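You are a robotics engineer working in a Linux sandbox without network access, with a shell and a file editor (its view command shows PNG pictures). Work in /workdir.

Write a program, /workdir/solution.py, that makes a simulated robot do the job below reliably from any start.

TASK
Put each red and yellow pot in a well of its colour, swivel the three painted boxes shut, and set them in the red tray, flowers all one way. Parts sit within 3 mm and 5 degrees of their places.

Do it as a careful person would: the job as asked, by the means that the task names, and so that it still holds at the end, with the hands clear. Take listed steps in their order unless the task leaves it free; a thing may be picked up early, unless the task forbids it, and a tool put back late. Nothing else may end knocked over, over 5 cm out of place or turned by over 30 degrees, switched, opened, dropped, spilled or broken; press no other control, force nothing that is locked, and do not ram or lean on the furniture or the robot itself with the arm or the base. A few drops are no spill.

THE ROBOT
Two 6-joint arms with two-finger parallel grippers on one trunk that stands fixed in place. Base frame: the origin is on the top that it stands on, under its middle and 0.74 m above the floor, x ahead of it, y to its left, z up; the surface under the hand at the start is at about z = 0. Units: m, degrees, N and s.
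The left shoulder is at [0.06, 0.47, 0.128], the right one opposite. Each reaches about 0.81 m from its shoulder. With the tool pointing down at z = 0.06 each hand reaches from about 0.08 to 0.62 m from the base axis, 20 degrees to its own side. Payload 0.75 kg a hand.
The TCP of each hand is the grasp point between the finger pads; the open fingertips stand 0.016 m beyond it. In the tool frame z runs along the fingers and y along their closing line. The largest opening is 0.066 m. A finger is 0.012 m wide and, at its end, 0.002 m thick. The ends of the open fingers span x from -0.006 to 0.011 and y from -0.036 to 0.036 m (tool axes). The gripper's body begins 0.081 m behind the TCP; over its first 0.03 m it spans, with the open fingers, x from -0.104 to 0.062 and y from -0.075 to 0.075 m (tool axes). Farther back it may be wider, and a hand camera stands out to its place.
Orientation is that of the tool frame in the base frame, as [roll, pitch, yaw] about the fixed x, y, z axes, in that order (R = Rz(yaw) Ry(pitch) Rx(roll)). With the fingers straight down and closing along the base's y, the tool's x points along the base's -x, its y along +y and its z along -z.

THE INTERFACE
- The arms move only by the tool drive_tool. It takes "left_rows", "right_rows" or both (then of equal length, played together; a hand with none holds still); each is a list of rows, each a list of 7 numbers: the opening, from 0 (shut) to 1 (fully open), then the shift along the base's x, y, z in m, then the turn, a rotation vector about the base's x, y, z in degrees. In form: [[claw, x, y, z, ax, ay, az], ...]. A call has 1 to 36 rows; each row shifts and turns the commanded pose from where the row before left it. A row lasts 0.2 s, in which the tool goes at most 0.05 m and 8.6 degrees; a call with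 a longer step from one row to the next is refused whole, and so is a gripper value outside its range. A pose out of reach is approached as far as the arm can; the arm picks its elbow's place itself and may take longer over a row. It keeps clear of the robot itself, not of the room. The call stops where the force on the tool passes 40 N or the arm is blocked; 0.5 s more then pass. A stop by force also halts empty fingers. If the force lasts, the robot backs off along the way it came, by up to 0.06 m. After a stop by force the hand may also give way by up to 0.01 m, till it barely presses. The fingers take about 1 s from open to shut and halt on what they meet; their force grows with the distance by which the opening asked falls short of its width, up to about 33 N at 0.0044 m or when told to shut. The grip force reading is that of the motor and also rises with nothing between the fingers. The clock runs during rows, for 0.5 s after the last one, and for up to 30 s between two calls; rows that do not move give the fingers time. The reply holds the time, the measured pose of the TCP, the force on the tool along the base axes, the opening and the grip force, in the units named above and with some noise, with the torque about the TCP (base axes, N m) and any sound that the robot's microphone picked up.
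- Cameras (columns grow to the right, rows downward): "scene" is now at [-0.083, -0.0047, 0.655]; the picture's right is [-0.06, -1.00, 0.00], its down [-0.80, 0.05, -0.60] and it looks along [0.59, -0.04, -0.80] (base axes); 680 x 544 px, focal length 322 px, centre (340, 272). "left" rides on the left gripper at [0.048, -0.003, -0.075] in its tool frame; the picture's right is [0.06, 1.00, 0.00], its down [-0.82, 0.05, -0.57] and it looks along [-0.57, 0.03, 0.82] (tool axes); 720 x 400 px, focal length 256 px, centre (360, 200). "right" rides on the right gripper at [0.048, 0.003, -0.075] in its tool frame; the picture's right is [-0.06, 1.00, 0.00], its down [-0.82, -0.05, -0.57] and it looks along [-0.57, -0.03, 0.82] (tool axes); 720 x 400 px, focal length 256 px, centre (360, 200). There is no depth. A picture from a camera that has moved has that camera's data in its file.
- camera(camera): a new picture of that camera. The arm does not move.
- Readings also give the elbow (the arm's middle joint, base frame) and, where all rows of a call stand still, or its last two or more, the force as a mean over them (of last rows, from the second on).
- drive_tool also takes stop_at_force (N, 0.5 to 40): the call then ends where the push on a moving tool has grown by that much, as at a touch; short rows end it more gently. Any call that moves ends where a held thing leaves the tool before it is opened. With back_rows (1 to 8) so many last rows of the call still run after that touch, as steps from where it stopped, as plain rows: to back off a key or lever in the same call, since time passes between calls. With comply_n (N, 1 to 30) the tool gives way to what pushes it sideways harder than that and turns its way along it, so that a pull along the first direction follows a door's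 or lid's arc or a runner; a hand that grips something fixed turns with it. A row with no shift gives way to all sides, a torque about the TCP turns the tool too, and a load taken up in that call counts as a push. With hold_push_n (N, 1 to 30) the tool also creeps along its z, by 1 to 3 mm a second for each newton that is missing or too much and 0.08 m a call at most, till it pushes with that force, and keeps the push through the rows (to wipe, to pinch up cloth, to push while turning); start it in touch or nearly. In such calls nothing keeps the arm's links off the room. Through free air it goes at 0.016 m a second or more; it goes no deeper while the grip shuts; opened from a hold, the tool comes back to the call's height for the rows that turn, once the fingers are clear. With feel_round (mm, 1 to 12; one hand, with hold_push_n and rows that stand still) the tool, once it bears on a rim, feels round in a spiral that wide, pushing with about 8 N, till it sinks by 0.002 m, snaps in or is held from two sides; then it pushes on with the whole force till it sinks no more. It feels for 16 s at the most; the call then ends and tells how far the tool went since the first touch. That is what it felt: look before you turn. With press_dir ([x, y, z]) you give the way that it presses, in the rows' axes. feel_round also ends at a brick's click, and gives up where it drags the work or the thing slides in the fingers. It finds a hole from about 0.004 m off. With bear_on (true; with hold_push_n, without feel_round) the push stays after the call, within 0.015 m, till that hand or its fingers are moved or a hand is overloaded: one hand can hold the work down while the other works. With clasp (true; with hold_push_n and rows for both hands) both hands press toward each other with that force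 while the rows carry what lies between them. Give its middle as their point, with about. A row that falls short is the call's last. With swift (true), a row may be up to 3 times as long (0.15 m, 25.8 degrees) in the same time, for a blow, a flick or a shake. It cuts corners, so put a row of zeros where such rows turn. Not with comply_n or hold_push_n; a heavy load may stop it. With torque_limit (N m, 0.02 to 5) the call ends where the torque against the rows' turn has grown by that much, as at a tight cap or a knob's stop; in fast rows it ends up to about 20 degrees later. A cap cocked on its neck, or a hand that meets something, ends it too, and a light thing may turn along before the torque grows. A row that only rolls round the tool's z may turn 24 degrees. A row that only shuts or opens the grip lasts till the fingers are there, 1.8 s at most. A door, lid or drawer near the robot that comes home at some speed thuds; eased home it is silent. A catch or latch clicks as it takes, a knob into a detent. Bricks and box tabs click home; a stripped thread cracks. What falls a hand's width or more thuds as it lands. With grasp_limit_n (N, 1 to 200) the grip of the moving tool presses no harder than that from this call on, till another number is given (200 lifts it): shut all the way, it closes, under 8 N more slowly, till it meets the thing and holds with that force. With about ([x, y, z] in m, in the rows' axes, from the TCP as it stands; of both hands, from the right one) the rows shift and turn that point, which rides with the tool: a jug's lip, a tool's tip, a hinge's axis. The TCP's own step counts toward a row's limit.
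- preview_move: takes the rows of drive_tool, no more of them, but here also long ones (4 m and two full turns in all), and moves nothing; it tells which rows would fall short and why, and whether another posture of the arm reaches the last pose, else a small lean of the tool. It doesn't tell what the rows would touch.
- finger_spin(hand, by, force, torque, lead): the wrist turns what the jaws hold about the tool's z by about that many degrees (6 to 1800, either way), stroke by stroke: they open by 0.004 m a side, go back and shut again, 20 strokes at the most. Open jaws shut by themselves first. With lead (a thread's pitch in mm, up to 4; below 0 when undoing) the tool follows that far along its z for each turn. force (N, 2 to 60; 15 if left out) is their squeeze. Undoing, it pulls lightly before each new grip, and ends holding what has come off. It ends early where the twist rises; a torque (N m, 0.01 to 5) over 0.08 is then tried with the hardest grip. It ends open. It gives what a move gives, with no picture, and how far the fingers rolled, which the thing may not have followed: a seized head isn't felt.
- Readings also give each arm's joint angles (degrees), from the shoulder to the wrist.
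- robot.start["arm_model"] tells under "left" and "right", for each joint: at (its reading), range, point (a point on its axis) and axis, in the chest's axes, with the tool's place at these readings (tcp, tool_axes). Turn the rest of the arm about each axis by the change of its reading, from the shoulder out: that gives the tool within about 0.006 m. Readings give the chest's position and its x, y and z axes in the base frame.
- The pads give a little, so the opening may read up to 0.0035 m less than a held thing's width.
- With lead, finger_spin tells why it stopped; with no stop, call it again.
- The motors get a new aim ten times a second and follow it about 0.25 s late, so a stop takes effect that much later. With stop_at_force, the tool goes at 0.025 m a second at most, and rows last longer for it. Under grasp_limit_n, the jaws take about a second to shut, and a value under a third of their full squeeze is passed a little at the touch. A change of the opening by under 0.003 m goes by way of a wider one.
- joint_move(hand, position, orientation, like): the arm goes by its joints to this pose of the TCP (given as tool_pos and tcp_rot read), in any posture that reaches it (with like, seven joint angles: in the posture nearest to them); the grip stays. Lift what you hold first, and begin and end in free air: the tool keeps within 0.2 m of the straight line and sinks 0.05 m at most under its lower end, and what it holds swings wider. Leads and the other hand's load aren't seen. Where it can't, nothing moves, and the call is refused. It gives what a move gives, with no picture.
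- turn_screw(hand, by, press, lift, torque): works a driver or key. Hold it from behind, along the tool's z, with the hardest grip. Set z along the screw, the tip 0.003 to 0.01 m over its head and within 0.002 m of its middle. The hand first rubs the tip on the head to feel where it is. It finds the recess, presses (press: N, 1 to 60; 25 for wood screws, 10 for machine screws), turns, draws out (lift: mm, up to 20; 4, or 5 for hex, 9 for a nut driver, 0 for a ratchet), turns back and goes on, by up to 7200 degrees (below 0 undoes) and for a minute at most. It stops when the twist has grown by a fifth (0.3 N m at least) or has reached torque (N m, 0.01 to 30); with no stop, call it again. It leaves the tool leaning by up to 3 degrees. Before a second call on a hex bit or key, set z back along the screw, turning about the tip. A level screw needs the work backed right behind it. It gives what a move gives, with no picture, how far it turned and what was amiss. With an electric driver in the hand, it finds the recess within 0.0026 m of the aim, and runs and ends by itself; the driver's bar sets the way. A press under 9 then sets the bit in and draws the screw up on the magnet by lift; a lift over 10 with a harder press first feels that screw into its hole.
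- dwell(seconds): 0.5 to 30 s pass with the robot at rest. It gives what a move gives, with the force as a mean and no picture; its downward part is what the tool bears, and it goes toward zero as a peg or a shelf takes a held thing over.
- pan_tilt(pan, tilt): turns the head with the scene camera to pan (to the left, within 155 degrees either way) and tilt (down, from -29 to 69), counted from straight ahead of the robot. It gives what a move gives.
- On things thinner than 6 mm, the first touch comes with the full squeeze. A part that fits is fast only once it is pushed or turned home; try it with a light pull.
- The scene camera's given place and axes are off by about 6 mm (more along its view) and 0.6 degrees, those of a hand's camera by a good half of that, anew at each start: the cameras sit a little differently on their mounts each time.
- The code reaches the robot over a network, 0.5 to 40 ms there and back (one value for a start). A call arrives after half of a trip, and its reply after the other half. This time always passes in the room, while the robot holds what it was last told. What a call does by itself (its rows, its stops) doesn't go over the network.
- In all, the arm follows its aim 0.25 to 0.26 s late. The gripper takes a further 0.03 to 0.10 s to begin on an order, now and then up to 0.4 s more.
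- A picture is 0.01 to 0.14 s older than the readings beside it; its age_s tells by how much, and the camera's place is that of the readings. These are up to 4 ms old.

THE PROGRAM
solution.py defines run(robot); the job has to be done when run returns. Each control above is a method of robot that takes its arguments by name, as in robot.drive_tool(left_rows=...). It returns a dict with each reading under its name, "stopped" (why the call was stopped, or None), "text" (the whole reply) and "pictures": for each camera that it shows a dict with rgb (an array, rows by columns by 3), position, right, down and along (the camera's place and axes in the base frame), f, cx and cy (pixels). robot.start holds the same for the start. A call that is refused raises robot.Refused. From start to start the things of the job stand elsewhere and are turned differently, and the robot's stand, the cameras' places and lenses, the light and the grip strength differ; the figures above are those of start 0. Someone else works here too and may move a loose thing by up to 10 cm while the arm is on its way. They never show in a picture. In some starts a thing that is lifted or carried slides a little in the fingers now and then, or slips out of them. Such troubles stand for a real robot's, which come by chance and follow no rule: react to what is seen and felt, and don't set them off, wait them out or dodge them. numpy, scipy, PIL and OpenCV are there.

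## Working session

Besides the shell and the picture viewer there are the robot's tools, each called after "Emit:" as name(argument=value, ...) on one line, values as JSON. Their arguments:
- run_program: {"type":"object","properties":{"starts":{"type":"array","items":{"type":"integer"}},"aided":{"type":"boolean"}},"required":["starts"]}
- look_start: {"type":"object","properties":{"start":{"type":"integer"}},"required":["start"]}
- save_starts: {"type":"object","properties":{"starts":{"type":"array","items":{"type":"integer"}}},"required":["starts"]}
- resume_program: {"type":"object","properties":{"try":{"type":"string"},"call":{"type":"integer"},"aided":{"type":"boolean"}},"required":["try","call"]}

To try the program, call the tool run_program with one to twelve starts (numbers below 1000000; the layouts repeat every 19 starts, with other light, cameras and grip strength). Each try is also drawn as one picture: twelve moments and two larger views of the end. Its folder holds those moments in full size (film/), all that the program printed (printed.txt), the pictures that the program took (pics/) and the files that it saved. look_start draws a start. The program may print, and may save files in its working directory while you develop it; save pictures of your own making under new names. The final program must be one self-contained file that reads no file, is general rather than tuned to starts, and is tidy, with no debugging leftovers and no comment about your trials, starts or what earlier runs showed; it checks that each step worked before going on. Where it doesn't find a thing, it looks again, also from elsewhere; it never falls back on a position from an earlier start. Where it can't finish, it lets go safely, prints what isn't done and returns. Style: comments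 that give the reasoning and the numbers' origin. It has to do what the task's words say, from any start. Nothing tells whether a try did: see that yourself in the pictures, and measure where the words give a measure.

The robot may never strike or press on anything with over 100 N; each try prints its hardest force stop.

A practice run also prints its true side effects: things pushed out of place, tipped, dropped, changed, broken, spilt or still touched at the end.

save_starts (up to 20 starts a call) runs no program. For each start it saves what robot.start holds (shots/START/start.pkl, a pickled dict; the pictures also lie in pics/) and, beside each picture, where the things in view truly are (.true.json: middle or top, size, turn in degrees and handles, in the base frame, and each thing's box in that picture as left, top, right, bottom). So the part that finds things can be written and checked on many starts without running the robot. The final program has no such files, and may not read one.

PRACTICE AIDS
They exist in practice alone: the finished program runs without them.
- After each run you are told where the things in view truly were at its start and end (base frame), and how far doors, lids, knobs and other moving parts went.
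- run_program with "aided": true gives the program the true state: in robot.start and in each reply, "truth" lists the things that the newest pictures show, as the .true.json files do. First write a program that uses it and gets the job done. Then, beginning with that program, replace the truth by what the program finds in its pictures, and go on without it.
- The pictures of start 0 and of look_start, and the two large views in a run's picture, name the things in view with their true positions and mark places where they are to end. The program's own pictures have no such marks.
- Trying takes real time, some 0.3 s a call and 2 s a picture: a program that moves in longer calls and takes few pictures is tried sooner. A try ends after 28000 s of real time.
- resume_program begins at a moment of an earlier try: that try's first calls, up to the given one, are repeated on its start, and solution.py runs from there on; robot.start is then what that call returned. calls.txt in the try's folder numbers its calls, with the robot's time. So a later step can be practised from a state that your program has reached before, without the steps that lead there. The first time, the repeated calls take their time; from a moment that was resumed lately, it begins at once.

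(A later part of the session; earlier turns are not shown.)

```bash
cd /workdir/dev; cat work.py
```

```text
# ---- The steps ----

CARRY = POCKET_FLOOR + LID_TOP + 0.011      # a load travels just high enough to clear any part of the job


class Hands:
    """The single steps, each guided and checked by the hand's camera."""

    def __init__(self, robot):
        self.robot, self.table = robot, Table()
        self.arms = [Arm(robot, "left"), Arm(robot, "right")]
        self.planner = Planner(self.table, self.arms)
        self.origin = None      # where the thing in hand was taken from
        self.bound_for = None   # the arm that travelled last, and its goal

    def travel(self, arm, goal):
        """Up, round and down to a pose, with 16 mm of room beside the hand and 10 mm below it.
        A load goes no higher than it must, so that it cannot fall far."""
        self.bound_for = arm, goal
        start, points, blocks = arm.pose(), arm.points(), self.table.blocks()
        levels, best = np.arange(0.0, 0.26, 0.007), None
        # If the straight way is barred, the hand draws in toward its shoulder, swings out round the head's pole,
        # or stands plumb on the way.
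        plumb = [(tip, attitude(heading(R))) for tip, R in (start, goal)]
        bows = np.array([(0.0, 0.0), (0.0, -0.06), (0.0, -0.12), (0.2 * arm.sign, 0.0), (0.45 * arm.sign, 0.0)])
        for stops, bow in itertools.product(([start, goal], [start, *plumb, goal]), bows):
            way = [start]
            for a, b in zip(stops, stops[1:]):
                way += arm.line(a, b, 0.025 if arm.load else 0.045, bow * (a[0] is not b[0]))
            tips, turns = np.array([p for p, _ in way]), np.array([R for _, R in way])
            outside = points @ turns.transpose(0, 2, 1)
            floor = (0.012 if arm.load else CARRY) - outside[..., 2].min(1)
            if not arm.load:
                floor = np.maximum(floor, tips[:, 2])
            tries = tips[:, None] * [1, 1, 0] + (floor[:, None] + levels)[..., None] * UP
            room = np.minimum(self.table.room(tries[:, :, None] + outside[:, None] + 0.006 * UP, blocks).min(2), 0.016)
            room[arm.stretch(tries, turns[:, None]) > STRETCH - 0.003] = -1.0
            need = floor + levels[(room - 0.02 * levels).argmax(1)]
            need[[0, -1]] = np.maximum(need[[0, -1]], tips[[0, -1], 2])
            # Each height is reached a row early and kept a row longer, by steps of 20 mm at most.
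            apart = np.abs(np.arange(len(way))[:, None] - np.arange(len(way)))
            tips[:, 2] = (need - 0.02 * np.maximum(apart - (1 if arm.load else 0), 0)).max(1)
            least = room.max(1).min()
            if arm.angles(zip(tips, turns)) is not None:
                merit = least - 0.03 * tips[:, 2].mean() - np.abs(bow) @ [0.005, 0.02]
                if best is None or merit > best[0]:
                    best = merit, least, list(zip(tips, turns))
                if least >= 0.016 and tips[:, 2].max() < max(start[0][2], goal[0][2]) + 0.08:
                    break
        if best is None or best[1] < min(0.0, room[0].max()):       # out of a tight place, no tighter will do
            raise Trouble("there is no free way for the %s hand" % arm.side)
        way = best[2]
        log("travel", arm.side, goal[0] * 1000, "yaw %.0f room %.3f" % (np.degrees(heading(goal[1])), best[1]), "z", np.array([p[2] for p, _ in way[::2]]) * 1000)  # DEV
        up = arm.line(start, way[0], 0.015) if way[0][0][2] > start[0][2] + 0.001 else []
        down = arm.line(way[-1], goal, 0.02) if way[-1][0][2] > goal[0][2] + 0.001 else []
        arm.drive(up + way[1:] + down)

    def park(self, arm):
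        """Above the arm's own base, where it hides nothing from the scene camera."""
        if not arm.parked:
            arm.claw = FULL_OPENING
            goal = np.r_[arm.chain.shoulder[:2] + [0.2, 0.0], 0.25], attitude(0.0)
            try:
                self.travel(arm, goal)
            except Trouble:
                tip, R = arm.pose()
                arm.drive(arm.line((tip, R), (arm.chain.shoulder * 0.15 + tip * 0.85 + 0.1 * UP, R), 0.015))
                arm.go(goal, 0.03)
            arm.parked = True

    def choose(self, arm, view, known, guesses, level=None, least=15):
        """The thing as the hand's camera shows it, near one of the guesses. known is the table's record of it,
        by which the boxes round it are blanked out."""
        labels, first = view.label.copy(), guesses[0]
        for box in self.table.boxes:
            if box is not known:
                in_tray = box.pocket is not None and known is self.table.tray
                (box.following(known, first) if in_tray else box).hide_in(view, 5)
        seen = arm.measure(view, guesses, not first.on_tray if level is None else level, least)
        view.label = labels
        if seen is None:
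            raise Trouble("the %s is not where it was" % known.name)
        return seen

    def sight(self, arm, thing, known, view=None):
        """Another look at a thing that this hand has just seen. A few edges will do, since a load may hide the rest."""
        view = view or arm.see()
        guesses = [thing] + [guess for _, guess in likely(view, thing, 0.008, 0.06, 1)]
        return self.choose(arm, view, known, guesses, least=8)

    def first_sight(self, arm, known, view=None):
        """Searches as far round as the errors of both cameras can put the thing: 28 mm once the arm is calibrated.
        The plan's room holds only if the thing still stands about where the survey put it."""
        view = view or arm.see()
        if known is self.table.tray:
            known.taken = [box.pocket for box in self.table.boxes if box.pocket is not None]
        rated = likely(view, known, 0.028 if arm.calibrated else 0.052, 0.2, 4)
        guesses = [guess.facing(view) for rating, guess in rated if rating > rated[0][0] - 0.1] + [known]
        seen = self.choose(arm, view, known, guesses + self.table.guises(guesses[0]))
        log("offset", (seen.at - known.at) * 1000, np.round(np.degrees(wrap(seen.yaw - known.yaw))))  # DEV
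        if not known.round and abs(np.sin(seen.yaw - known.yaw)) > 0.2:
            raise Trouble("the %s has been turned" % known.name)
        return arm.register(view, seen, known)

    def take(self, move):
        """Look at the thing from above, come down round it with two more looks, grip it and check the grip."""
        arm, known, grip = move.arm, move.thing, move.grip
        arm.claw = grip.opening
        # Which way a lying pot's mouth points shows only to a camera that looks along the table.
        self.travel(arm, raised(grip.pose(known, 0.3 if known.round and known.quarters == 1 else None), HOVER))
        if known.round:
            self.table.spotted = [pot for pot in self.table.spotted if pot.apart(known) > 0.025]
        seen = self.first_sight(arm, known)
        if not known.round:
            self.note_lid(known, seen)
        elif seen.quarters != known.quarters or (seen.quarters == 1 and np.cos(seen.yaw - known.yaw) < 0.8):
            self.table.note(known, seen)
            raise Trouble("the %s does not stand as expected" % known.name)
        elif seen.quarters != 1:
            seen.yaw, seen.turn = known.yaw, seen.turn @ rz(known.yaw - seen.yaw)
        top = max(block[4] for block in seen.blocks()) - seen.at[2]
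        for rise in (top + 0.0125 - grip.point[2], 0.0):        # first with the fingertips 9 mm above it
            arm.go(raised(grip.pose(seen), rise), 0.015)
            seen = self.sight(arm, seen, known)
            arm.trim(raised(grip.pose(seen), rise), 0.0015 if rise else 0.002)
        tip, R = arm.pose()
        miss = R.T @ (grip.pose(seen)[0] - tip)
        if np.abs(miss).max() > 0.0045:
            raise Trouble("the %s hand did not get round the %s" % (arm.side, known.name))
        arm.jaws(0.0)
        # The jaws centre the thing, and square a box to themselves.
        turned, at = R.T @ seen.turn, R.T @ (seen.at - tip)
        if not known.round:
            square = np.cross(turned[:, 1] * np.sign(turned[1, 1]), [0.0, 1.0, 0.0])
            turned = turn(square) @ turned
            at = R.T @ (seen.at + seen.turn @ grip.point - tip) - turned @ grip.point
        at[1] = -(turned @ grip.point)[1]
        arm.load, arm.hold = known.moved(seen.at, seen.yaw, seen.lid), (turned, at)
        arm.load.pocket, arm.load.on_tray, self.origin = None, False, seen
        log("gripped", known.name, arm.opening, miss * 1000, at * 1000)  # DEV
        if not arm.holding():
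            arm.load = None
            raise Trouble("the %s hand has no proper hold of the %s" % (arm.side, known.name))
        (self.table.pots if known.round else self.table.boxes).remove(known)
        if known.round:
            self.table.note(known, None)
        else:
            self.table.unseen.append(known)
            known.seated = False

    def note_lid(self, known, seen):
        """A plan made for a shut box is void if the close look shows its lid ajar or its flower at the other end."""
        if known.shut and seen.lid > 1.5 * SHUT:
            known.shut = False
            raise Trouble("a lid has come ajar")
        if np.cos(seen.yaw - known.yaw) < 0:
            raise Trouble("a box stands the other way round")

    @staticmethod
    def pose_for(arm, target):
        """The hand's pose that brings its load to stand like the target. A pot needs only to be about upright."""
        R = rz(target.yaw) @ arm.hold[0].T
        if target.round:
            lean = np.arctan2(R[:2, 2] @ rz(heading(R))[:2, 0], -R[2, 2])
            R = attitude(heading(R), lean)
            return target.at + target.middle - R @ (arm.hold[1] + arm.hold[0] @ arm.load.middle), R
        return target.at - R @ arm.hold[1], R

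    def let_go(self, arm):
        """Open just wide enough, and rise clear of the thing."""
        load, arm.load = arm.load, None
        arm.jaws(load.width + 0.007)
        arm.go(raised(arm.pose(), 0.03), 0.01, free=False)

    def lower(self, arm, target, press=0.001):
        """Straight down with the wrist as it is; returns how far above the target the load has stopped."""
        tip = self.pose_for(arm, target)[0]
        arm.go((tip - press * UP, arm.pose()[1]), 0.006, free=False)
        log("lowered", (arm.pose()[0] - tip) * 1000)  # DEV
        return arm.pose()[0][2] - tip[2]

    def set_down(self, arm, target):
        """Put the load on the table, if the hand's camera shows the place to be still free."""
        self.travel(arm, raised(self.pose_for(arm, target), 0.025))
        view = arm.see()
        middle = target.skin().mean(0)
        around = view.labels(view.project(target.world((middle + 1.15 * (target.skin() - middle)) * [1, 1, 0])))
        if among(around, (WOOD, WHITE, RED, YELLOW)).mean() > 0.3:
            raise Trouble("the place for the %s is no longer free" % target.name)
        arm.go(raised(self.pose_for(arm, target), 0.008), 0.015)
        if self.lower(arm, target) > 0.006:
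            raise Trouble("the %s came down on something" % target.name)
        self.record(arm, target)
        self.let_go(arm)

    def record(self, arm, place):
        """Enter the load in the table where it is about to be left, so that the hand keeps clear of it."""
        left = arm.load.moved(place.at, place.yaw)
        left.confirmed = False
        if left.round:
            self.table.pots.append(left)
        else:
            self.table.unseen = [box for box in self.table.unseen if box.filled is not left.filled]
            self.table.boxes.append(left)
        return left

    def approach(self, move, rise):
        """Bring the load high over its place in the anchor; returns the anchor as seen from there."""
        self.travel(move.arm, raised(self.pose_for(move.arm, move.target), rise))
        return self.first_sight(move.arm, move.anchor)

    def line_up(self, move, anchor, hover, tolerance):
        """Bring the load to hover(its place) and correct that by one more look. Returns the anchor and the place."""
        move.arm.go(hover(move.target.following(move.anchor, anchor)), 0.012)
        anchor = self.sight(move.arm, anchor, move.anchor)
        target = move.target.following(move.anchor, anchor)
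        move.arm.trim(hover(target), tolerance)
        return anchor, target

    def carry_aside(self, move):
        self.take(move)
        self.set_down(move.arm, move.target)

    def turn_up(self, move):
        """Give a pot a quarter turn toward upright: the hand takes it leaning one way and lets go leaning the other."""
        arm, target = move.arm, move.target
        self.take(move)
        R = attitude(target.yaw + move.grip.yaw, move.grip.release)
        tip = target.at + target.middle - R @ (arm.hold[1] + arm.hold[0] @ arm.load.middle)
        self.travel(arm, (tip + 0.015 * UP, R))
        arm.go((tip + 0.001 * UP, R), 0.006, free=False)
        arm.see()  # DEV
        self.table.pots.append(target)
        self.table.mishaps.append(target.at)
        self.let_go(arm)
        arm.see()  # DEV

    def fill(self, move):
        """Put a pot in its well, which leaves it 2.3 mm all round but has no room for the fingers to open:
        they stop 2 mm above the box, and the pot slides down the rest."""
        arm, known = move.arm, move.anchor
        self.take(move)
        known.checked = False
        box = self.approach(move, 0.035)
        box, target = self.line_up(move, box, lambda place: raised(self.pose_for(arm, place), 0.01), 0.001)
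        if self.lower(arm, target) > 0.006:
            raise Trouble("the %s did not enter its well" % target.name)
        if arm.pose()[0][2] < box.at[2] + BOX_TOP + 0.0005:
            arm.go(raised(arm.pose(), 0.003))
        arm.load = None
        arm.jaws(target.width + 0.006)
        if arm.opening < target.width + 0.004:      # the tips brace in the well and would lift the box
            arm.jaws(target.width - 0.008)
        arm.go(raised(arm.pose(), 0.02), 0.01)
        arm.claw = FULL_OPENING
        arm.go(raised(arm.pose(), 0.02))
        view = arm.see()
        box = self.sight(arm, box, known, view)
        known.filled[target.colour] = known.checked = self.holds_pot(arm, view, box, target.colour)
        if not known.checked:
            raise Trouble("the %s is not seen to stand in its well" % target.name)

    @staticmethod
    def holds_pot(arm, view, box, colour):
        """Whether a pot's mouth shows in the well, level and at the height of a pot on the well's floor."""
        place = box.well(colour, WELL_FLOOR)
        pot = arm.measure(view, [Pot(place, colour, in_well=True)], level=False)
        if pot: log("in well", (pot.at + pot.turn[:, 2] * POT_H - place - POT_H * UP) * 1000, np.degrees(np.arccos(pot.turn[2, 2])))  # DEV
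        if pot is None:
            return False
        # A pot that has caught on the well's edge leans by over 14 degrees, or its mouth is over 6 mm too high.
        return pot.turn[2, 2] > 0.97 and np.abs(pot.at + (pot.turn[:, 2] - UP) * POT_H - place).max() < 0.006

    def look_into(self, known, arm, pose):
        """Find out what the wells hold."""
        arm.claw = FULL_OPENING
        self.travel(arm, pose)
        view = arm.see()
        seen = self.first_sight(arm, known, view)
        for colour in WELL_X:
            known.filled[colour] = self.holds_pot(arm, view, seen, colour)
        known.checked = True

    def hunt(self, spot, arm, pose):
        """Look for missing pots round a spot. The nearest box, if it shows, sets the picture right."""
        table = self.table
        arm.claw = FULL_OPENING
        self.travel(arm, pose)
        view = arm.see()
        nearest = min(table.boxes, key=lambda box: gap_to(box.blocks(), spot))
        try:
            seen = self.first_sight(arm, nearest, view)
        except Trouble:
            seen = nearest
        for thing in table.things():
            (seen if thing is nearest else thing).hide_in(view, 3 if thing is nearest else 8)
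        near = table.allowed & (np.linalg.norm(CELLS - spot, axis=2) < 0.12)
        table.searched |= near & swept(view)
        for colour in (colour for colour in WELL_X if table.missing(colour) > 0):
            for blob in find_pots(view, near, colour)[:2]:
                pot = arm.measure(view, [blob] + table.guises(blob), level=True)
                log("  blob", blob.at * 1000, "%.2f %.2f" % (blob.rating, blob.share), pot)  # DEV
                if pot:
                    table.spotted.append(Pot(pot.at * [1, 1, 0] + nearest.at - seen.at, colour))
                    break

    def shut(self, known, arm, yaw, lean):
        """Push the lid round with the closed fingers, look, and push again until it is shut."""
        def look_from_above():
            arm.claw = FULL_OPENING
            self.travel(arm, (known.at + 0.085 * UP - 0.008 * rz(yaw)[:, 0], attitude(yaw, lean)))
            return arm.see()

        view = look_from_above()
        seen = self.first_sight(arm, known, view)
        for colour in WELL_X if known.lid > 1.9 else (): log("  wells", self.holds_pot(arm, view, seen, colour))  # DEV
        for _ in range(5):
            known.at[:2], known.yaw, known.lid = seen.at[:2], seen.yaw, seen.lid
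            if seen.lid < SHUT:
                known.shut = True
                return
            choice = self.planner.push(arm, known)
            if choice is None:
                raise Trouble("the lid has no room to turn")
            yaw, lean = choice[2:]
            self.travel(arm, raised(push_path(seen, yaw, lean)[0], 0.04))
            seen = self.sight(arm, seen, known)
            path = push_path(seen, yaw, lean)
            arm.jaws(0.0)
            arm.go(path[0], 0.012)
            if np.linalg.norm(arm.pose()[0] - path[0][0]) > 0.007:
                raise Trouble("the fingers did not get down beside the lid")
            back = path[-1][0] + 0.008 * rz(seen.yaw)[:, 1], path[-1][1]
            away = arm.line(path[-1], back, 0.008) + arm.line(back, raised(back, 0.03), 0.015)
            arm.drive(path[1:] + [path[-1]] * 2 + away, free=False)
            known.lid = 0.0
            view = look_from_above()
            # Box and lid have both turned by unknown amounts; an open lid is credited with its larger area.
            rated = [(rating + 0.1 * min(lid, 1.2), guess) for lid in np.radians([0, 8, 18, 35, 55, 80, 105, 130])
                     for rating, guess in likely(view, seen.moved(seen.at, seen.yaw - 0.2, lid), 0.032, 0.36, 3)]
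            guesses = [guess.facing(view) for _, guess in sorted(rated, key=lambda pair: -pair[0])[:8]]
            seen = self.choose(arm, view, known, guesses)
        raise Trouble("the lid does not stay shut")

    def seat(self, move):
        """Set a box in its pocket. That leaves it 1.3 mm all round, little more than the joints stray. So it dips in
        gently first; if it meets the rim, it is lifted and lined up anew, as sliding it would drag the tray along."""
        arm, depth = move.arm, TRAY_TOP - POCKET_FLOOR
        self.take(move)
        for box in self.table.boxes:
            box.confirmed = False

        def hover(aside, place):
            """From here a dip of 4 mm brings the box to the rim, so far aside from the middle."""
            tip, R = self.pose_for(arm, place.moved(place.world(aside)))
            return tip + depth * UP - 0.004 * arm.slope(), R

        tray = self.approach(move, CARRY)
        # After two misses the camera's error is to blame, and the aim is shifted in turn.
        for aside in 0.001 * np.array([[0, 0, 0], [0, 0, 0], [1, 0, 0], [-1, 0, 0], [0, 1, 0], [0, -1, 0]]):
            tray, target = self.line_up(move, tray, functools.partial(hover, aside), 0.0005)
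            rim = self.pose_for(arm, target)[0][2] + depth
            arm.dip(rim - 0.006)
            log("dipped", (arm.pose()[0] - self.pose_for(arm, target)[0]) @ rz(target.yaw) * 1000)  # DEV
            if arm.pose()[0][2] < rim - 0.001 and self.lower(arm, target, 0.002) < 0.004:
                break
            log("ON RIM")  # DEV
            arm.see()  # DEV
            arm.go(raised(self.pose_for(arm, target), depth + 0.014), 0.008, free=False)
        else:
            raise Trouble("the box does not enter its pocket")
        self.table.relate(self.record(arm, move.target))
        self.let_go(arm)

    def look_over(self, arm, pose):
        """Measure the tray and the lids in it in one picture. A seated box lies level and in the middle of
        its pocket; one that rests on the rim is 12 mm higher along some side. Glare widens a lid by a pixel
        or so, which makes it seem up to 5 mm nearer; the limit lies midway between the two."""
        arm.claw = FULL_OPENING
        self.travel(arm, pose)
        view = arm.see()
        tray, top = self.first_sight(arm, self.table.tray, view), rectangle(BOX_HALF, LID_TOP)
        boxes = [box for box in self.table.boxes if box.pocket is not None]
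        for box in boxes:
            box.confirmed, box.seated = True, False
            expected = box.following(self.table.tray, tray)
            expected.lid, expected.yaw_spread = 0.0, 0.012      # the pocket allows 1.5 degrees either way
            seen = self.choose(arm, view, box, [expected], level=False)
            miss = (top @ seen.turn.T + seen.at - tray.at) @ tray.turn - tray.local(expected.world(top))
            log("seat check", miss[:, 2] * 1000, miss.mean(0) * 1000, "share %.2f lid %.1f" % (seen.share, np.degrees(seen.lid)))  # DEV
            box.shut = seen.lid < 1.5 * SHUT
            lift = (miss[:, 2] + np.roll(miss[:, 2], 1)).max() / 2
            box.seated = box.shut and lift < 0.0085 and np.linalg.norm(miss.mean(0)[:2]) < 0.005
        if not all(box.seated for box in boxes):
            raise Trouble("a box is not seen to lie shut and flat in its pocket")

    def put_back(self, arm):
        """After trouble: set the load down where it came from, or else on the nearest free place."""
        for attempt in range(4):
            if not arm.load:
                return
            places = [] if self.origin.on_tray else [self.origin.moved(self.origin.at * [1, 1, 0])]
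            places += [place for _, place in self.planner.free_places(arm.load, [arm], self.origin.at)]
            places = [place for place in places if arm.solve(raised(self.pose_for(arm, place), CARRY)) is not None]
            try:
                self.set_down(arm, places[min(3 * attempt, len(places) - 1)])
            except (Trouble, IndexError) as trouble:
                print("while setting down:", trouble)
        if arm.load:
            self.lower(arm, arm.load.moved(arm.pose()[0] * [1, 1, 0]))
            self.let_go(arm)
```

```bash
cd /workdir/dev; cat job.py table.py
```

```text
# ---- The job ----

HEAD_POSES = [dict(pan=pan, tilt=tilt) for pan, tilt in ((0, 55), (12, 60), (-12, 60), (0, 48))]
PATIENCE = 30           # rounds in a row without progress; a search, a hand-over and a retry take half as many
HUNTS = 8               # close looks for a missing pot, before the pots in sight get their turn


class Job(Hands):
    """Surveys the table, does the next step, and so on: pots first, then the lids, then the tray."""

    def __init__(self, robot):
        super().__init__(robot)
        self.hunts, self.looks = 0, 0       # close looks and turns of the head that were in vain
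        self.uncovered = []                 # where boxes were put that have been lifted off their hiding places

    def draw_back(self):
        for arm in self.arms:
            self.put_back(arm)
            if arm.setbacks >= 4:       # with no progress between them, a wrong fit may have spoilt its calibration
                arm.forget()
            self.park(arm)
        self.origin = None

    def survey(self):
        picture = self.robot.camera(camera="scene")["pictures"]["scene"]
        view = View(picture)
        self.table.survey(view)
        dev_survey(view, self.table, picture)  # DEV

    def calibrate(self, arm):
        """Looks at the nearest box or the tray, with the wrist turned different ways, teach the arm's errors."""
        thing = min(self.table.boxes + [self.table.tray], key=lambda thing: abs(arm.polar(thing.at)[1] - 0.35))
        bearing, radius = arm.polar(thing.at)
        tip = thing.at + 0.075 * UP - max(radius - 0.53, 0.0) * rz(bearing)[:, 0]
        arm.claw = FULL_OPENING
        for twist in (-0.8, 0.8):
            pose = tip, attitude(bearing + twist)
            if self.planner.merits(arm, [pose], FULL_OPENING, self.table.blocks())[0] > 0:
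                self.travel(arm, pose)
                self.first_sight(arm, thing)
        arm.calibrated = True
        log("error", np.degrees(arm.error[:6]), arm.error[6:9] * 1000, np.degrees(arm.error[9:]))  # DEV

    def hunt_step(self):
        """A hidden pot could be knocked over, so it is sought before anything is moved."""
        table = self.table
        if all(table.missing(colour) <= 0 for colour in WELL_X):
            self.hunts = 0
            return None
        while self.hunts < HUNTS:
            spot = table.hiding_place()
            if spot is None:
                break
            table.searched |= np.linalg.norm(CELLS - spot, axis=2) < 0.02
            look = self.planner.look_at(spot)
            if look:
                self.hunts += 1
                return self.hunt, spot, *look
        return None

    def uncover_step(self):
        """An open lid can hide a whole pot from every side. So each box is carried off once, the one first
        round which the cameras have seen least."""
        table = self.table
        if all(table.missing(colour) <= 0 for colour in WELL_X):
            return None
        unseen = CELLS[table.unswept & ~table.searched]
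        for box in sorted(table.boxes, key=lambda box: -(gap_to(box.blocks()[1:], unseen) < 0.02).sum()):
            move = box.clear_of(self.uncovered, 0.04) and self.planner.aside(box, vacate=True)
            if move:
                self.uncovered.append(move.target)
                return self.carry_aside, move
        return None

    def pot_step(self):
        """Right a toppled pot, make room, or fill the well that is easiest to fill."""
        table, planner = self.table, self.planner
        pots = [pot for pot in table.pots if table.wanted(pot.colour)]
        for pot in (pot for pot in pots if pot.quarters):
            move = best_of(planner.turn_up(arm, pot) for arm in self.arms)
            if move:
                return self.turn_up, move
            move = planner.aside(pot)
            if move:
                return self.carry_aside, move
        pots = [pot for pot in pots if not pot.quarters]
        grips = {(arm, pot): planner.grips(arm, pot) for arm in self.arms for pot in pots}
        empty = {colour: [box for box in table.boxes if not box.filled[colour]] for colour in WELL_X}

        def fills(arm, pot, grips):
            return best_of(planner.into_well(arm, pot, grips, box) for box in empty[pot.colour])

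        # A box that leaves the fingers no room beside a pot is moved first, while it is still empty.
        for pot in pots:
            if max((merit for arm in self.arms for merit, _ in grips[arm, pot]), default=-1) < 0.1:
                box = min(table.boxes, key=lambda box: gap_to(box.blocks(), pot.at))
                move = gap_to(box.blocks(), pot.at) < 0.045 and planner.aside(box)
                if move:
                    return self.carry_aside, move
        moves = []
        for (arm, pot), options in grips.items():
            move = fills(arm, pot, options)
            if move:
                # A pot that only this arm reaches goes first; that spares handing it over later.
                move.merit += 0.5 * (not all(grips[other, pot] for other in self.arms))
                moves.append(move)
        if moves:
            return self.fill, best_of(moves)
        # No arm can both take a pot and reach an empty well: hand the pot over, or else bring a box nearer.
        for pot in sorted(pots, key=lambda pot: abs(pot.at[1])):
            move = planner.aside(pot, lambda arm, place: fills(
                arm, pot, [(1.0, POT_GRIPS[0])] if place is None else planner.grips(arm, place)))
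            if move:
                return self.carry_aside, move
        for box in (box for boxes in empty.values() for box in boxes):
            move = pots and planner.aside(box)
            if move and move.target.apart(box) > 0.02:
                return self.carry_aside, move
        return None

    def lid_step(self):
        """Shut the lid with the most room, or carry a box to where its lid has room."""
        boxes = [box for box in self.table.boxes if not box.shut]
        pushes = [(push, box) for box in boxes for push in (self.planner.push(arm, box) for arm in self.arms) if push]
        if pushes:
            push, box = max(pushes, key=lambda pair: pair[0][0])
            return self.shut, box, *push[1:]
        for box in boxes:
            move = self.planner.aside(box, lambda arm, place: place is None or self.planner.push(arm, place))
            if move:
                return self.carry_aside, move
        return None

    def tray_step(self):
        """Check the tray after each box, seat the next one, or hand it over to the arm that can."""
        planner = self.planner
        unconfirmed = any(box.pocket is not None and not box.confirmed for box in self.table.boxes)
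        look = unconfirmed and planner.look_down(self.table.tray, 0.13)     # from there the whole tray is in view
        if look:
            return self.look_over, *look
        boxes = [box for box in self.table.boxes if not box.seated]
        boxes = [box for box in boxes if box.on_tray] or boxes      # one that lies on the tray is in the others' way
        move = best_of(planner.into_pocket(arm, box, planner.grips(arm, box)) for box in boxes for arm in self.arms)
        if move:
            return self.seat, move
        for box in boxes:
            move = planner.aside(box, lambda arm, place: place is None or planner.into_pocket(
                arm, place, planner.grips(arm, place)))
            if move:
                return self.carry_aside, move
        return None

    def undone(self):
        """What is left of the job, as (count, words)."""
        table = self.table
        boxes = table.boxes + table.unseen
        counts = [(table.wanted(colour), COLOUR_NAME[colour] + " pot(s) not in a well") for colour in WELL_X]
        counts += [(3 - sum(box.shut for box in boxes), "lid(s) not shut"),
                   (3 - sum(box.seated for box in table.boxes), "box(es) not in the tray")]
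        return [item for item in counts if item[0]]

    def next_step(self):
        """The step to take now, as (method, its arguments), or None."""
        table = self.table
        if len(table.boxes) < 3 or table.tray is None:
            return None
        for arm in self.arms:
            if not arm.calibrated:
                return self.calibrate, arm
        for box in table.boxes:
            look = not box.checked and self.planner.look_down(box, 0.085)
            if look:
                return self.look_into, box, *look
        if any(table.wanted(colour) for colour in WELL_X):
            return self.hunt_step() or self.pot_step() or self.uncover_step()
        if not all(box.shut for box in table.boxes):
            return self.lid_step()
        return self.tray_step()

    def search_anew(self):
        self.hunts = 0
        self.table.searched[:] = False

    def look_elsewhere(self):
        """Something is not found, or no way to it: turn the head, and look into the wells and corners again."""
        self.looks += 1
        self.robot.pan_tilt(**HEAD_POSES[self.looks % len(HEAD_POSES)])
        self.search_anew()
        if any(self.table.wanted(colour) for colour in WELL_X):
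            for box in self.table.boxes:
                box.checked = False
        log("LOOK ELSEWHERE", self.undone())  # DEV

    def note_setback(self, trouble):
        print("Setback:", trouble)
        log("TROUBLE", trouble, "" if isinstance(trouble, Trouble) else __import__("traceback").format_exc())  # DEV
        if self.bound_for:
            arm = self.bound_for[0]
            arm.setbacks += 1
            self.planner.snags.append(self.bound_for)
            if self.origin and not arm.load:        # what it had taken may now lie anywhere near
                self.table.mishaps.append(arm.pose()[0] * [1, 1, 0])
                self.search_anew()

    def work(self):
        """Round after round, until nothing is left to do or nothing helps."""
        least, idle = np.inf, 0
        self.robot.pan_tilt(**HEAD_POSES[0])
        while idle < PATIENCE + 3:      # the last rounds serve only to let go and draw back
            idle += 1
            try:
                self.draw_back()
                self.survey()
                left = sum(count for count, _ in self.undone())
                if left < least:
                    least, idle, self.looks = left, 0, 0
                    for arm in self.arms:
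                        arm.setbacks = 0
                if idle >= PATIENCE or self.looks >= 2 * len(HEAD_POSES):
                    return
                step = self.next_step()
                if step:
                    dev_step(step)  # DEV
                    step[0](*step[1:])
                elif left:
                    self.look_elsewhere()
                else:
                    return
            except Exception as trouble:    # whatever it was, the next round sets the load down and looks afresh
                self.note_setback(trouble)


def run(robot):
    dev_start(robot)  # DEV
    job = Job(robot)
    job.work()
    undone = ["%d %s" % item for item in job.undone()]
    print("Not done: " + "; ".join(undone) if undone else "Done.")
# ---- What is known of the table ----

SHOULDER = (0.06, 0.47)     # of the left arm, from the task; the right one is opposite


def robot_blocks():
    """The head's pole with its foot, and each arm's turret with its plate, as the cameras show them."""
    def post(x, y, radius, top):
        return np.array([x, y, 0.0]), 0.0, np.zeros(2), radius, top

    turrets = [post(SHOULDER[0], side * SHOULDER[1], radius, top)
               for side in (-1, 1) for radius, top in ((0.115, 0.016), (0.1, 0.19))]
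    return [post(0, 0, 0.052, 0.06), post(0, 0, 0.035, 1.0)] + turrets


class Table:
    """Where the things of the job stand, and how much room the others leave, as the scene camera last saw it."""

    def __init__(self):
        self.boxes, self.pots, self.tray = [], [], None
        self.unseen = []            # boxes that are known but were not found this time
        self.doubtful = []          # blobs that may be partly hidden pots
        self.spotted = []           # pots that a hand's camera found and the scene camera may not see
        self.toppled = []           # pots that a hand's camera found not to stand upright
        self.mishaps = []           # places where a load was lost or put down in an unknown way
        self.strangers = None       # the doubtful blobs of the first survey
        self.searched = np.zeros(CELLS.shape[:2], bool)     # cells that a hand's camera has searched for pots
        self.clear = np.ones((1, len(MAP_X), len(MAP_Y)), np.float32)       # distance from clutter, layer by layer
        self.allowed = None         # cells where a part of the job can stand
        self.unswept = None         # cells where the scene camera cannot rule a pot out
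        self.inland = None          # distance of each cell from the table's edge

    def things(self):
        return self.boxes + self.pots + ([self.tray] if self.tray else [])

    def wanted(self, colour):
        """How many wells of this colour are still empty."""
        return 3 - sum(box.filled[colour] for box in self.boxes + self.unseen)

    def note(self, pot, seen):
        """Keep in mind how a close look showed a pot to lie; None if it has been taken away."""
        self.toppled = [other for other in self.toppled if other.apart(pot) > 0.02]
        if seen and seen.quarters:
            self.toppled.append(seen.moved(pot.at))

    def guises(self, thing):
        """Other ways in which a pot may lie at its place. The lamp's nut and beads could pass for toppled pots,
        so these count only near a mishap, and not where something has stood from the start."""
        if not (thing.round and any(np.linalg.norm(place - thing.at) < 0.25 for place in self.mishaps)
                and thing.clear_of(self.strangers, 0.03)):
            return []
        return [Pot(thing.at, thing.colour, quarters) for quarters in (0, 2)] + [
            Pot(thing.at, thing.colour, 1, yaw) for yaw in np.radians(np.arange(0, 360, 22.5))]

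    def survey(self, view):
        backdrop = find_backdrop(view)
        self.allowed = (distance_to(backdrop) > 0.012) & (gap_to(robot_blocks(), CELLS) > 0.005)
        self.survey_boxes(view, self.survey_tray(view))
        if self.tray:
            self.tray.hide_in(view, 1)
        self.survey_pots(view)
        if self.strangers is None:
            self.strangers = self.doubtful
        self.unswept = ~swept(view)
        for thing in self.things():
            thing.hide_in(view, 3)
        self.map_clutter(view, backdrop)

    def survey_tray(self, view):
        """Finds the tray, and returns the boxes that were left in its pockets and whose lids still show there."""
        before, self.tray = self.tray, find_tray(view, self.allowed)
        if not (before and self.tray):
            return []
        self.tray.yaw = wrap(self.tray.yaw + np.pi * (np.cos(self.tray.yaw - before.yaw) < 0))
        lid = np.vstack([along(rectangle(BOX_HALF - inset, LID_TOP), 0.008)[0] for inset in (0.004, 0.010)])
        stayed = []
        for box in self.boxes:
            there = box.following(before, self.tray)
            shows = among(view.labels(view.project(there.world(lid))), PALE).mean() > 0.7
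            if box.pocket is not None and box.shut and shows:
                stayed.append(box)
                box.at, box.yaw = there.at, there.yaw
        return stayed

    def survey_boxes(self, view, stayed):
        """Finds the other boxes: first with their lids as last seen, and failing that with lids at any angle."""
        for box in stayed:
            box.hide_in(view, 1)
        known, count = [box for box in self.boxes + self.unseen if box not in stayed], 3 - len(stayed)
        lids = {round(max(box.lid, 0.0) * 5) / 5 for box in known} or {LID_OPEN}
        found = find_boxes(view, self.allowed, lids, count) if count else []
        if len(found) < count or any(box.rating < 0.82 for box in found):
            found = find_boxes(view, self.allowed, np.radians([0, 12, 25, 40, 55, 70, 85, 100, 115, 130]), count)
        # What close looks have shown of a box goes over to the one found that has changed least from it.
        slots = known + [None] * (count - len(known))
        order = min(itertools.permutations(slots), key=lambda order: sum(
            0.2 if old is None else box.apart(old) + 0.05 * abs(box.lid - old.lid) for box, old in zip(found, order)))
        for box, old in zip(found, order):
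            if old:
                box.filled, box.checked, box.shut = old.filled, old.checked, old.shut and box.lid < 0.15
                if box.shut:
                    box.lid = 0.0
            box.hide_in(view, 1)
            self.relate(box)
        self.boxes, self.unseen = stayed + found, [old for old in order[len(found):] if old]

    def relate(self, box):
        """Notes whether a box lies on the tray, or in a pocket, which then places it better than the picture does."""
        if self.tray:
            box.on_tray = gap_to(self.tray.blocks(), box.world(prism(BOX_HALF, 0.0, 0.0))).min() < -0.008
            for index in range(3):
                off = np.linalg.norm((self.tray.pocket(index) - box.at)[:2])
                if off < 0.012 and abs(np.sin(box.yaw - self.tray.yaw)) < 0.15:
                    box.pocket, box.at = index, self.tray.pocket(index)
                    box.yaw = wrap(self.tray.yaw + np.pi * (np.cos(box.yaw - self.tray.yaw) < 0))
        if box.on_tray and box.pocket is None:
            box.at[2] = TRAY_TOP - 0.004

    def survey_pots(self, view):
        """Finds the pots. One that only a hand's camera saw is kept until bare cloth shows at its place."""
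        self.pots, self.doubtful = [], []
        self.spotted = [pot for pot in self.spotted
                        if (view.labels(view.project(pot.world(ring(0.008, POT_H / 2, 8)))) == TABLE).mean() < 0.7]
        for colour in WELL_X:
            blobs = find_pots(view, self.allowed, colour)
            # The lamp's brass nut is the nearest look-alike, but it cannot match both a pot's disc and its outline.
            sure = [pot for pot in blobs if pot.rating > (0.75 if pot.rating + pot.share > 1.64 else 0.95)]
            sure += [pot for pot in self.spotted if pot.colour == colour and pot.clear_of(sure, 0.025)]
            for pot in sure:
                self.pots.append(next((other.moved(pot.at) for other in self.toppled if pot.apart(other) < 0.02), pot))
            self.doubtful += [pot for pot in blobs if pot.clear_of(sure, 0.025)]

    def missing(self, colour):
        """How many pots of this colour are still to be found."""
        return self.wanted(colour) - sum(pot.colour == colour for pot in self.pots)

    def hiding_place(self):
        """The likeliest place that is left for a missing pot, or None: a blob of its colour or a patch of table that
        no camera has seen, best by a box or by a mishap."""
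        bodies = [block for thing in self.things() for block in thing.blocks()[:1]] + robot_blocks()
        hidden = self.unswept & self.allowed & (gap_to(bodies, CELLS) > 0.013) & (self.clear[0] > 0.008)
        size = cv2.blur((hidden & ~self.searched).astype(np.float32), (7, 7))
        for blob in self.doubtful:
            if self.missing(blob.colour) > 0:
                hidden[cell_of(blob.at)], size[cell_of(blob.at)] = True, 1.0 + blob.rating
        reach = np.hypot(CELLS[..., 0] - SHOULDER[0], np.abs(CELLS[..., 1]) - SHOULDER[1])
        suspects = self.boxes + [Pot(place, RED) for place in self.mishaps]
        away = gap_to([block for thing in suspects for block in thing.blocks()], CELLS)
        merit = np.where(hidden & ~self.searched & (size > 0.08) & (reach < 0.66) & (CELLS[..., 0] > 0.0),
                         size - 15 * np.maximum(away, 0), -np.inf)
        return CELLS[np.unravel_index(merit.argmax(), merit.shape)] if merit.max() > -np.inf else None

    def map_clutter(self, view, backdrop):
        """For each layer, the distance to whatever else hides the table. Such a thing may stand as tall as the
        picture allows, except that the leaflets lean back. Dark pixels are the robot itself or shadows."""
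        def strange(z):
            return among(view.labels(view.project(CELLS + z * UP)), (OTHER, WOOD, RED, YELLOW, WHITE))

        cloth = np.argwhere(view.labels(view.project(CELLS)) == TABLE)[:, ::-1].astype(np.int32)
        on_table = cv2.fillConvexPoly(np.zeros(backdrop.shape, np.uint8), cv2.convexHull(cloth), 1) > 0
        self.inland = distance_to(~on_table)
        solid = strange(0.0) & on_table & ~backdrop & (CELLS[..., 0] > 0.0) & (gap_to(robot_blocks(), CELLS) > 0.02)
        solid = cv2.morphologyEx(solid.astype(np.uint8), cv2.MORPH_OPEN, np.ones((3, 3), np.uint8)) > 0
        behind_foot = np.cumsum(backdrop, 0) * CELL
        layers = []
        for z in np.arange(0, 0.3, LEVEL):
            solid &= strange(z)
            layers.append(distance_to(solid | (backdrop & (behind_foot > LEAFLET_LEAN * z))))
        self.clear = np.minimum(np.array(layers + [np.ones_like(layers[0])]), 1.0)

    def blocks(self, without=()):
        return robot_blocks() + [block for thing in self.things() if thing not in without for block in thing.blocks()]

    def room(self, points, blocks):
        """Distance of each point from the nearest obstacle."""
        layer = np.clip(points[..., 2] / LEVEL, 0, len(self.clear) - 1).astype(int)
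        return np.minimum(self.clear[(layer,) + cell_of(points)], gap_to(blocks, points))
```

```bash
cd /workdir/dev; cat arm.py
```

```text
# ---- The arms ----

DOWN = np.diag([-1.0, 1.0, -1.0])       # the tool pointing down, its camera looking toward +x
FULL_OPENING = 0.066
HAND_LENGTH = 0.216                     # from the fingertips back to the wrist's centre, in the arm model
STRETCH = 0.606                         # from the shoulder to the wrist with the elbow straight, likewise

# A joint stays put until its aim is this far away: its friction over its stiffness, as the readings show it.
PLAY = np.radians([0.28, 0.52, 0.45, 0.12, 0.12, 0.22])
# What the calibrated arm model leaves open of the hand's height and tilts: 0.7 mm and a third of a degree.
SCATTER = np.diag([0.0007, 0.006, 0.006]) ** 2
# Far from where it was calibrated, the model may be off by some 4 mm more in height.
NEW_POSTURE = np.diag(0.004 ** 2 * (np.arange(12) == 8))


class Trouble(Exception):
    """A step did not work out; the caller lets go safely and looks at the table afresh."""


def attitude(yaw, lean=0.0):
    """Tool rotation: the camera looks toward yaw, and the fingers lean that way from the vertical."""
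    return rz(yaw) @ turn([0.0, -lean, 0.0]) @ DOWN


def heading(R):
    """The yaw of a hand or a thing, read from its y axis, which stays level when a hand leans."""
    return np.arctan2(-R[0, 1], R[1, 1])


def raised(pose, by):
    return pose[0] + by * UP, pose[1]


class Arm:
    """One arm. Its poses are (point between the fingertips, tool rotation), corrected by what the camera taught."""

    def __init__(self, robot, side):
        self.robot, self.side = robot, side
        self.sign = 1.0 if side == "left" else -1.0
        self.chain = Chain(robot.start["arm_model"][side], np.array(robot.start["chest position"]))
        self.read(robot.start)
        self.claw = self.opening
        # The hand starts out commanded straight down, and hangs a little below that.
        p, R = self.chain.forward(self.q)
        self.aim = self.chain.inverse(p + 0.004 * UP, attitude(heading(R)) if R[2, 2] < -0.998 else R, self.q)
        self.sag = self.aim - self.q
        self.forget()
        view = View(robot.start["pictures"][side])
        self.optics = view.axes @ R
        self.mount = locate_mount(view, R.T @ (view.place - p), self.optics, self.opening)
        self.load, self.hold = None, None       # the thing held, and its (R, t) from the fingertips in the tool's axes
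        self.parked = False

    def forget(self):
        """Start afresh with what the hand's camera is to teach."""
        self.calibrated, self.setbacks = False, 0
        # Unknown errors of the readings: six joint zeros, then a shift and a turn in the tool's frame.
        # The task gives their effect: some millimetres and 2 to 6 degrees at the fingertips.
        self.error = np.zeros(12)
        self.doubt = np.diag(np.r_[np.radians([0.6, 0.6, 0.6, 2.5, 2.5, 3.0]), [0.002] * 3, [0.007] * 3] ** 2)
        # The arm's base turn and shift against the scene camera's map, which is itself off by 6 mm and 0.6 degrees.
        self.shift, self.map_doubt = np.zeros(3), np.diag([0.025, 0.008, 0.008]) ** 2

    def read(self, reply):
        """The tool's pose is read more finely than the joints, so they are worked out from it."""
        rough = np.radians(np.array(reply[self.side + "_joint angles"])[[0, 1, 3, 4, 5, 6]])
        R = Rotation.from_euler("xyz", reply[self.side + "_tcp_rot"], degrees=True).as_matrix()
        q = self.chain.inverse(np.array(reply[self.side + "_tool_pos"]), R, rough)
        self.q = rough if q is None else q
        self.opening = reply[self.side + "_opening"]

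    def pose(self):
        p, R = self.chain.forward(self.q + self.error[:6])
        return p + R @ (TIP + self.error[6:9]) + self.shift, R @ turn(self.error[9:])

    def solve(self, pose, near=None):
        """Joint readings for a pose, or None if it lies beyond the joints' ranges."""
        R = pose[1] @ turn(-self.error[9:])
        if near is None:
            bearing = self.polar(pose[0])[0]
            near = np.array([-self.sign * bearing, 0.3, 1.5, 0.0, 1.3, self.sign * wrap(heading(R) - bearing)])
        q = self.chain.inverse(pose[0] - self.shift - R @ (TIP + self.error[6:9]), R, near + self.error[:6])
        if q is None:
            return None
        q = q - self.error[:6]
        margin = np.radians([3, 3, 7, 3, 3, 3])         # a nearly straight elbow cannot be steered finely
        inside = ((q > self.chain.range[:, 0] + margin) & (q < self.chain.range[:, 1] - margin)).all()
        return q if inside and q[4] > 0.2 else None     # a straight wrist would have to flip over

    def angles(self, poses):
        """Joint readings along a way that starts where the arm is, or None."""
        angles = [self.q]
        for pose in poses:
            angles.append(self.solve(pose, angles[-1]))
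            if angles[-1] is None:
                return None
        return angles[1:]

    def polar(self, point):
        """Bearing and distance from the shoulder, seen from above."""
        d = point[..., :2] - self.chain.shoulder[:2]
        return np.arctan2(d[..., 1], d[..., 0]), np.linalg.norm(d, axis=-1)

    def stretch(self, tips, turns):
        """Distance from the shoulder to the wrist for these poses."""
        return np.linalg.norm(tips - self.shift - HAND_LENGTH * turns[..., 2] - self.chain.shoulder, axis=-1)

    def line(self, a, b, pace, bow=(0.0, 0.0)):
        """Poses from a to b, one for each row, easing in and out. The way runs round the shoulder (its middle
        shifted in bearing and radius by bow), and the wrist turns the way that its range allows."""
        ends = []
        for p, R in (a, b):
            bearing, radius = self.polar(p)
            yaw = bearing + wrap(heading(R) - bearing)
            ends.append(np.r_[bearing, radius, p[2], yaw, rotvec(rz(-yaw) @ R @ DOWN)])
        change = ends[1] - ends[0]
        span = np.abs(change[:3]) + np.pi * np.abs(np.r_[bow, 0.0])
        length = np.linalg.norm(span * [max(ends[0][1], ends[1][1]), 1.0, 1.0])
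        count = int(np.ceil(1.3 * max(length / pace, np.linalg.norm(change[3:]) / 0.135, 0.01)))
        even, poses = np.arange(1, count + 1) / count, []
        for s in even - 0.28 * np.sin(2 * np.pi * even) / (2 * np.pi):
            bearing, radius, z, yaw, *tilt = ends[0] + s * change
            bearing, radius = (bearing, radius) + np.sin(np.pi * s) * np.array(bow)
            flat = self.chain.shoulder[:2] + radius * np.array([np.cos(bearing), np.sin(bearing)])
            poses.append((np.r_[flat, z], rz(yaw) @ turn(tilt) @ DOWN))
        return poses

    def rows(self, aims):
        """drive_tool rows that lead the joints' aim through these angles; a row allows 0.05 m and 8.6 degrees."""
        rows, (p, R) = [], self.chain.forward(self.aim)
        for aim in aims:
            p2, R2 = self.chain.forward(aim)
            shift, spin = p2 - p, np.degrees(rotvec(R2 @ R.T))
            parts = int(max(np.linalg.norm(shift) / 0.049, np.linalg.norm(spin) / 8.5)) + 1
            rows += [[float(v) for v in np.r_[min(self.claw / FULL_OPENING, 1.0), shift / parts, spin / parts]]] * parts
            p, R = p2, R2
        self.aim = aims[-1]
        return rows

    def send(self, rows):
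        """Play the rows; raises Trouble if the arm is stopped or loses its load."""
        self.parked = False
        rows = dev_sabotage(self, rows)  # DEV
        for first in range(0, len(rows), 36):
            reply = self.robot.drive_tool(**{self.side + "_rows": rows[first:first + 36]})
            self.read(reply)
            stop = reply["stopped"] or ("out of reach" if "out of reach" in reply["text"] else None)
            if stop:
                self.aim = self.q + self.sag        # the command ended somewhere unknown, close to where the arm is
                log("STOP", self.side, reply["text"][:400].replace("\n", " | "), self.opening)  # DEV
            if self.load and (stop or self.opening < 0.02):
                self.read(self.robot.dwell(seconds=1.0))        # time for empty fingers to shut
                if not self.holding():
                    load, self.load = self.load, None
                    raise Trouble("the %s slipped out of the %s hand" % (load.name, self.side))
            if stop:
                raise Trouble("the %s arm was stopped: %s" % (self.side, stop))

    def holding(self):
        """The pads give by up to 3.5 mm; a wider reading means that the thing sits askew."""
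        return -0.006 < self.opening - self.load.width < 0.003

    def jaws(self, opening):
        self.claw = opening
        self.send(self.rows([self.aim]))

    def drive(self, poses, free=True):
        """Go through the poses. Every joint's aim leads by its play, and is centred again at the end,
        so that the arm does not creep. A free move also shows how far the joints sag."""
        angles, aims, last, lead = self.angles(poses), [], self.q, np.zeros(6)
        if angles is None:
            raise Trouble("the %s arm cannot reach a pose" % self.side)
        for q in angles:
            moved = np.abs(q - last) > np.radians(0.04)
            lead = np.where(moved, PLAY * np.sign(q - last), lead)
            last = np.where(moved, q, last)
            aims.append(last + self.sag + lead)
        far = np.abs(last - self.q).max() > 0.2
        self.send(self.rows(aims + [aims[-1], last + self.sag]))
        log("  drive %d" % len(poses), (self.pose()[0] - poses[-1][0]) * 1000, np.degrees(last - self.q), "sag", np.degrees(self.sag))  # DEV
        if free:
            # After a long way the miss is mostly a change of sag; after a short one it is mostly chance.
            self.sag = self.sag + (0.8 if far else 0.35) * np.clip(last - self.q, -0.03, 0.03)

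    def go(self, pose, pace=0.02, free=True):
        self.drive(self.line(self.pose(), pose, pace), free)

    def trim(self, pose, tolerance):
        """Bring the fingertips within the tolerance of a pose close by. The big joints jump by 2 mm
        once they move at all, so the last millimetres are made by tilting the wrist."""
        for _ in range(4):
            tip, R = self.pose()
            miss, twist = pose[0] - tip, wrap(heading(pose[1]) - heading(R))
            miss[:2] += self.slope()[:2] * miss[2]       # as it will be after a dip to that height
            tilt = np.linalg.norm(rotvec(rz(twist) @ R @ pose[1].T))
            if abs(miss[2]) > 0.0022 or np.linalg.norm(miss[:2]) > 0.0035 or tilt > 0.025:
                self.go(pose, 0.008)
            elif max(np.linalg.norm(miss[:2]), abs(twist) * BOX_HALF[0]) > tolerance:
                lever = HAND_LENGTH * R[:, 2]
                swing = np.cross(lever, miss * [1, 1, 0]) / HAND_LENGTH ** 2
                self.drive([(tip + np.cross(swing, lever), rz(twist) @ turn(swing) @ R)])
            else:
                break

    def slope(self):
        """The fingertips' way per metre of descent if the shoulder alone moves."""
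        way = np.cross(self.chain.jacobian(self.q + self.error[:6])[3:, 1], self.pose()[0] - self.chain.shoulder)
        return way / -way[2]

    def dip(self, z):
        """Down to this height by the shoulder alone. A straight line strays by 2 mm, as the joints break loose
        one after another; the arc of one joint cannot stray."""
        step = (z - self.pose()[0][2]) / self.chain.jacobian(self.q + self.error[:6])[2, 1]
        aims = np.tile(self.aim, (6, 1))
        aims[:, 1] = self.q[1] + self.sag[1] + np.sign(step) * PLAY[1] + step * np.array([0.2, 0.4, 0.6, 0.8, 1.0, 1.0])
        before = self.q  # DEV
        self.send(self.rows(aims))
        log("dip", np.degrees(self.q - before), "%.1f" % np.degrees(step))  # DEV

    def points(self):
        """The outside of the hand and of what it holds, from the fingertips in the tool's axes."""
        points = hand_points(max(self.opening, self.claw))
        if self.load:
            points = np.vstack([points, self.load.skin() @ self.hold[0].T + self.hold[1]])
        return points

    def see(self):
        """A picture with the fingers and their load blanked out. It also shows how the load sits."""
        tip, R = self.pose()
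        picture = self.robot.camera(camera=self.side)["pictures"][self.side]
        view = View(picture, tip + R @ (self.mount - TIP), self.optics @ R.T)
        dev_picture(self, view, picture)  # DEV
        for side in (-1, 1):
            view.hide(view.pixel((finger_outline(self.opening, side) - self.mount) @ self.optics.T), 4)
        if self.load:
            self.follow_load(view)
            for solid in self.load.solids():
                pixels = view.pixel((solid @ self.hold[0].T + self.hold[1] + TIP - self.mount) @ self.optics.T)
                view.hide(pixels[hull(pixels)], 3)
        return view

    def follow_load(self, view):
        """A held thing can slide along the pads and pivot between them, but hardly move otherwise."""
        def held(x):
            return turn(x[3:6]) @ self.hold[0], turn(x[3:6]) @ self.hold[1] + x[:3]

        def pose(x):
            R, t = held(x)
            return self.optics @ R, self.optics @ (t + TIP - self.mount), x[6]

        guess = np.r_[np.zeros(6), self.load.lid]
        spread = np.diag([0.004, 0.0008, 0.004, 0.06 if self.load.round else 0.012, 0.12, 0.01, 0.02]) ** 2
        # The wide search finds a load that has slid, but may also catch on the painted ring behind a pot.
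        fits = [Fit(view, self.load.edges, pose, guess, spread, wide + (6, 4, 2.5, 2)) for wide in ((), (24, 16, 10))]
        fit = max(fits, key=lambda fit: fit.merit - fit.surprise)
        dev_fit("hold " + self.load.name, view, self.load.edges, pose, fit, fit.x * [1000, 1000, 1000, 57.3, 57.3, 57.3, 57.3])  # DEV
        if fit.share > 0.4:
            self.hold, self.load.lid = held(fit.x), fit.x[6]

    def measure(self, view, guesses, level, least=15):
        """The thing as this picture shows it near the best of the guesses, or None. If it stands level, its size
        and slant in the picture also tell the hand's true height and tilt, which refines the arm's errors.
        So many edge points must fit at the least."""
        tip, R = self.pose()
        effect = np.c_[self.chain.jacobian(self.q + self.error[:6]), block_diag(R, R)][2:5]

        def pose(x, z):
            """x holds the thing's x, y, yaw and lid, then the errors of the hand's height and tilts."""
            correction = turn([x[5], x[6], 0.0])
            axes = view.axes @ correction.T
            place = tip + x[4] * UP + correction @ (view.place - tip)
            return axes @ rz(x[2]), axes @ (np.r_[x[:2], z] - place), x[3]

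        def attempt(thing, doubt):
            expected = effect @ doubt @ effect.T + SCATTER if level else np.diag([0.008, 0.12, 0.12]) ** 2
            spread = block_diag(np.diag([0.008, 0.008, thing.yaw_spread, 0.06]) ** 2, expected)
            guess = np.r_[thing.at[:2], thing.yaw, thing.lid, 0.0, 0.0, 0.0]
            fit = Fit(view, thing.edges, functools.partial(pose, z=thing.at[2]), guess, spread, (12, 8, 5, 3, 2))
            # What is less likely has to fit clearly better.
            handicap = thing.handicap + 0.12 * fit.sought * (doubt is not self.doubt)
            return fit.merit - handicap, fit, thing, doubt, expected

        attempts = [attempt(thing, self.doubt) for thing in guesses]
        if level and max(fit.share for _, fit, *_ in attempts[:2]) < 0.88:
            attempts += [attempt(thing, self.doubt + NEW_POSTURE) for thing in guesses]
        _, fit, thing, doubt, expected = max(attempts, key=lambda entry: entry[0])
        dev_fit(thing.name + "-Q" * getattr(thing, "quarters", 0) + "-L" * (doubt is not self.doubt), view, thing.edges, functools.partial(pose, z=thing.at[2]), fit, np.r_[fit.x * [1000, 1000, 57.3, 57.3, 1000, 57.3, 57.3], np.sqrt(np.diag(fit.covariance))[:3] * [1000, 1000, 57.3]])  # DEV
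        if fit.share < thing.least_share or fit.found < least:
            return None
        # A Kalman step on the arm's errors. The larger the correction, the better the fit has to be.
        if level and not thing.round and fit.found >= 25 and fit.share > 0.65 + 20 * abs(fit.x[4]):
            gain = doubt @ effect.T @ np.linalg.inv(expected)
            self.error = self.error + gain @ fit.x[4:]
            self.doubt = doubt - gain @ (expected - fit.covariance[4:, 4:]) @ gain.T
            self.relocate(view)
        turned, at, lid = fit.pose
        seen = thing.moved(view.place + view.axes.T @ at, heading(view.axes.T @ turned), lid)
        seen.turn = view.axes.T @ turned
        seen.share = fit.share  # DEV
        return seen

    def relocate(self, view):
        """Give the view the camera's place according to what is now known of the arm."""
        tip, R = self.pose()
        view.place, view.axes = tip + R @ (self.mount - TIP), self.optics @ R.T

    def register(self, view, seen, known):
        """Draw the arm's idea of the table toward the scene camera's, by a thing that both have seen,
        so that obstacles are where the map has them. Returns the thing seen, in the new terms."""
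        effect = np.c_[np.cross(self.chain.axes[0], seen.at - self.chain.shoulder)[:2], np.eye(2)]
        self.map_doubt = self.map_doubt + np.diag([0.0, 0.002, 0.002]) ** 2     # the two maps differ in scale too
        expected, miss = effect @ self.map_doubt @ effect.T + np.eye(2) * 0.0025 ** 2, (known.at - seen.at)[:2]
        if miss @ np.linalg.solve(expected, miss) > 3.5 ** 2:                    # it has been moved meanwhile
            return seen
        gain = self.map_doubt @ effect.T @ np.linalg.inv(expected)
        change, place, axes = gain @ miss, view.place, view.axes
        self.error[0] += change[0]
        self.shift[:2] += change[1:]
        self.map_doubt = self.map_doubt - gain @ effect @ self.map_doubt
        self.relocate(view)
        swing = view.axes.T @ axes
        seen.at, seen.turn = view.place + swing @ (seen.at - place), swing @ seen.turn
        seen.yaw = heading(seen.turn)
        return seen
```

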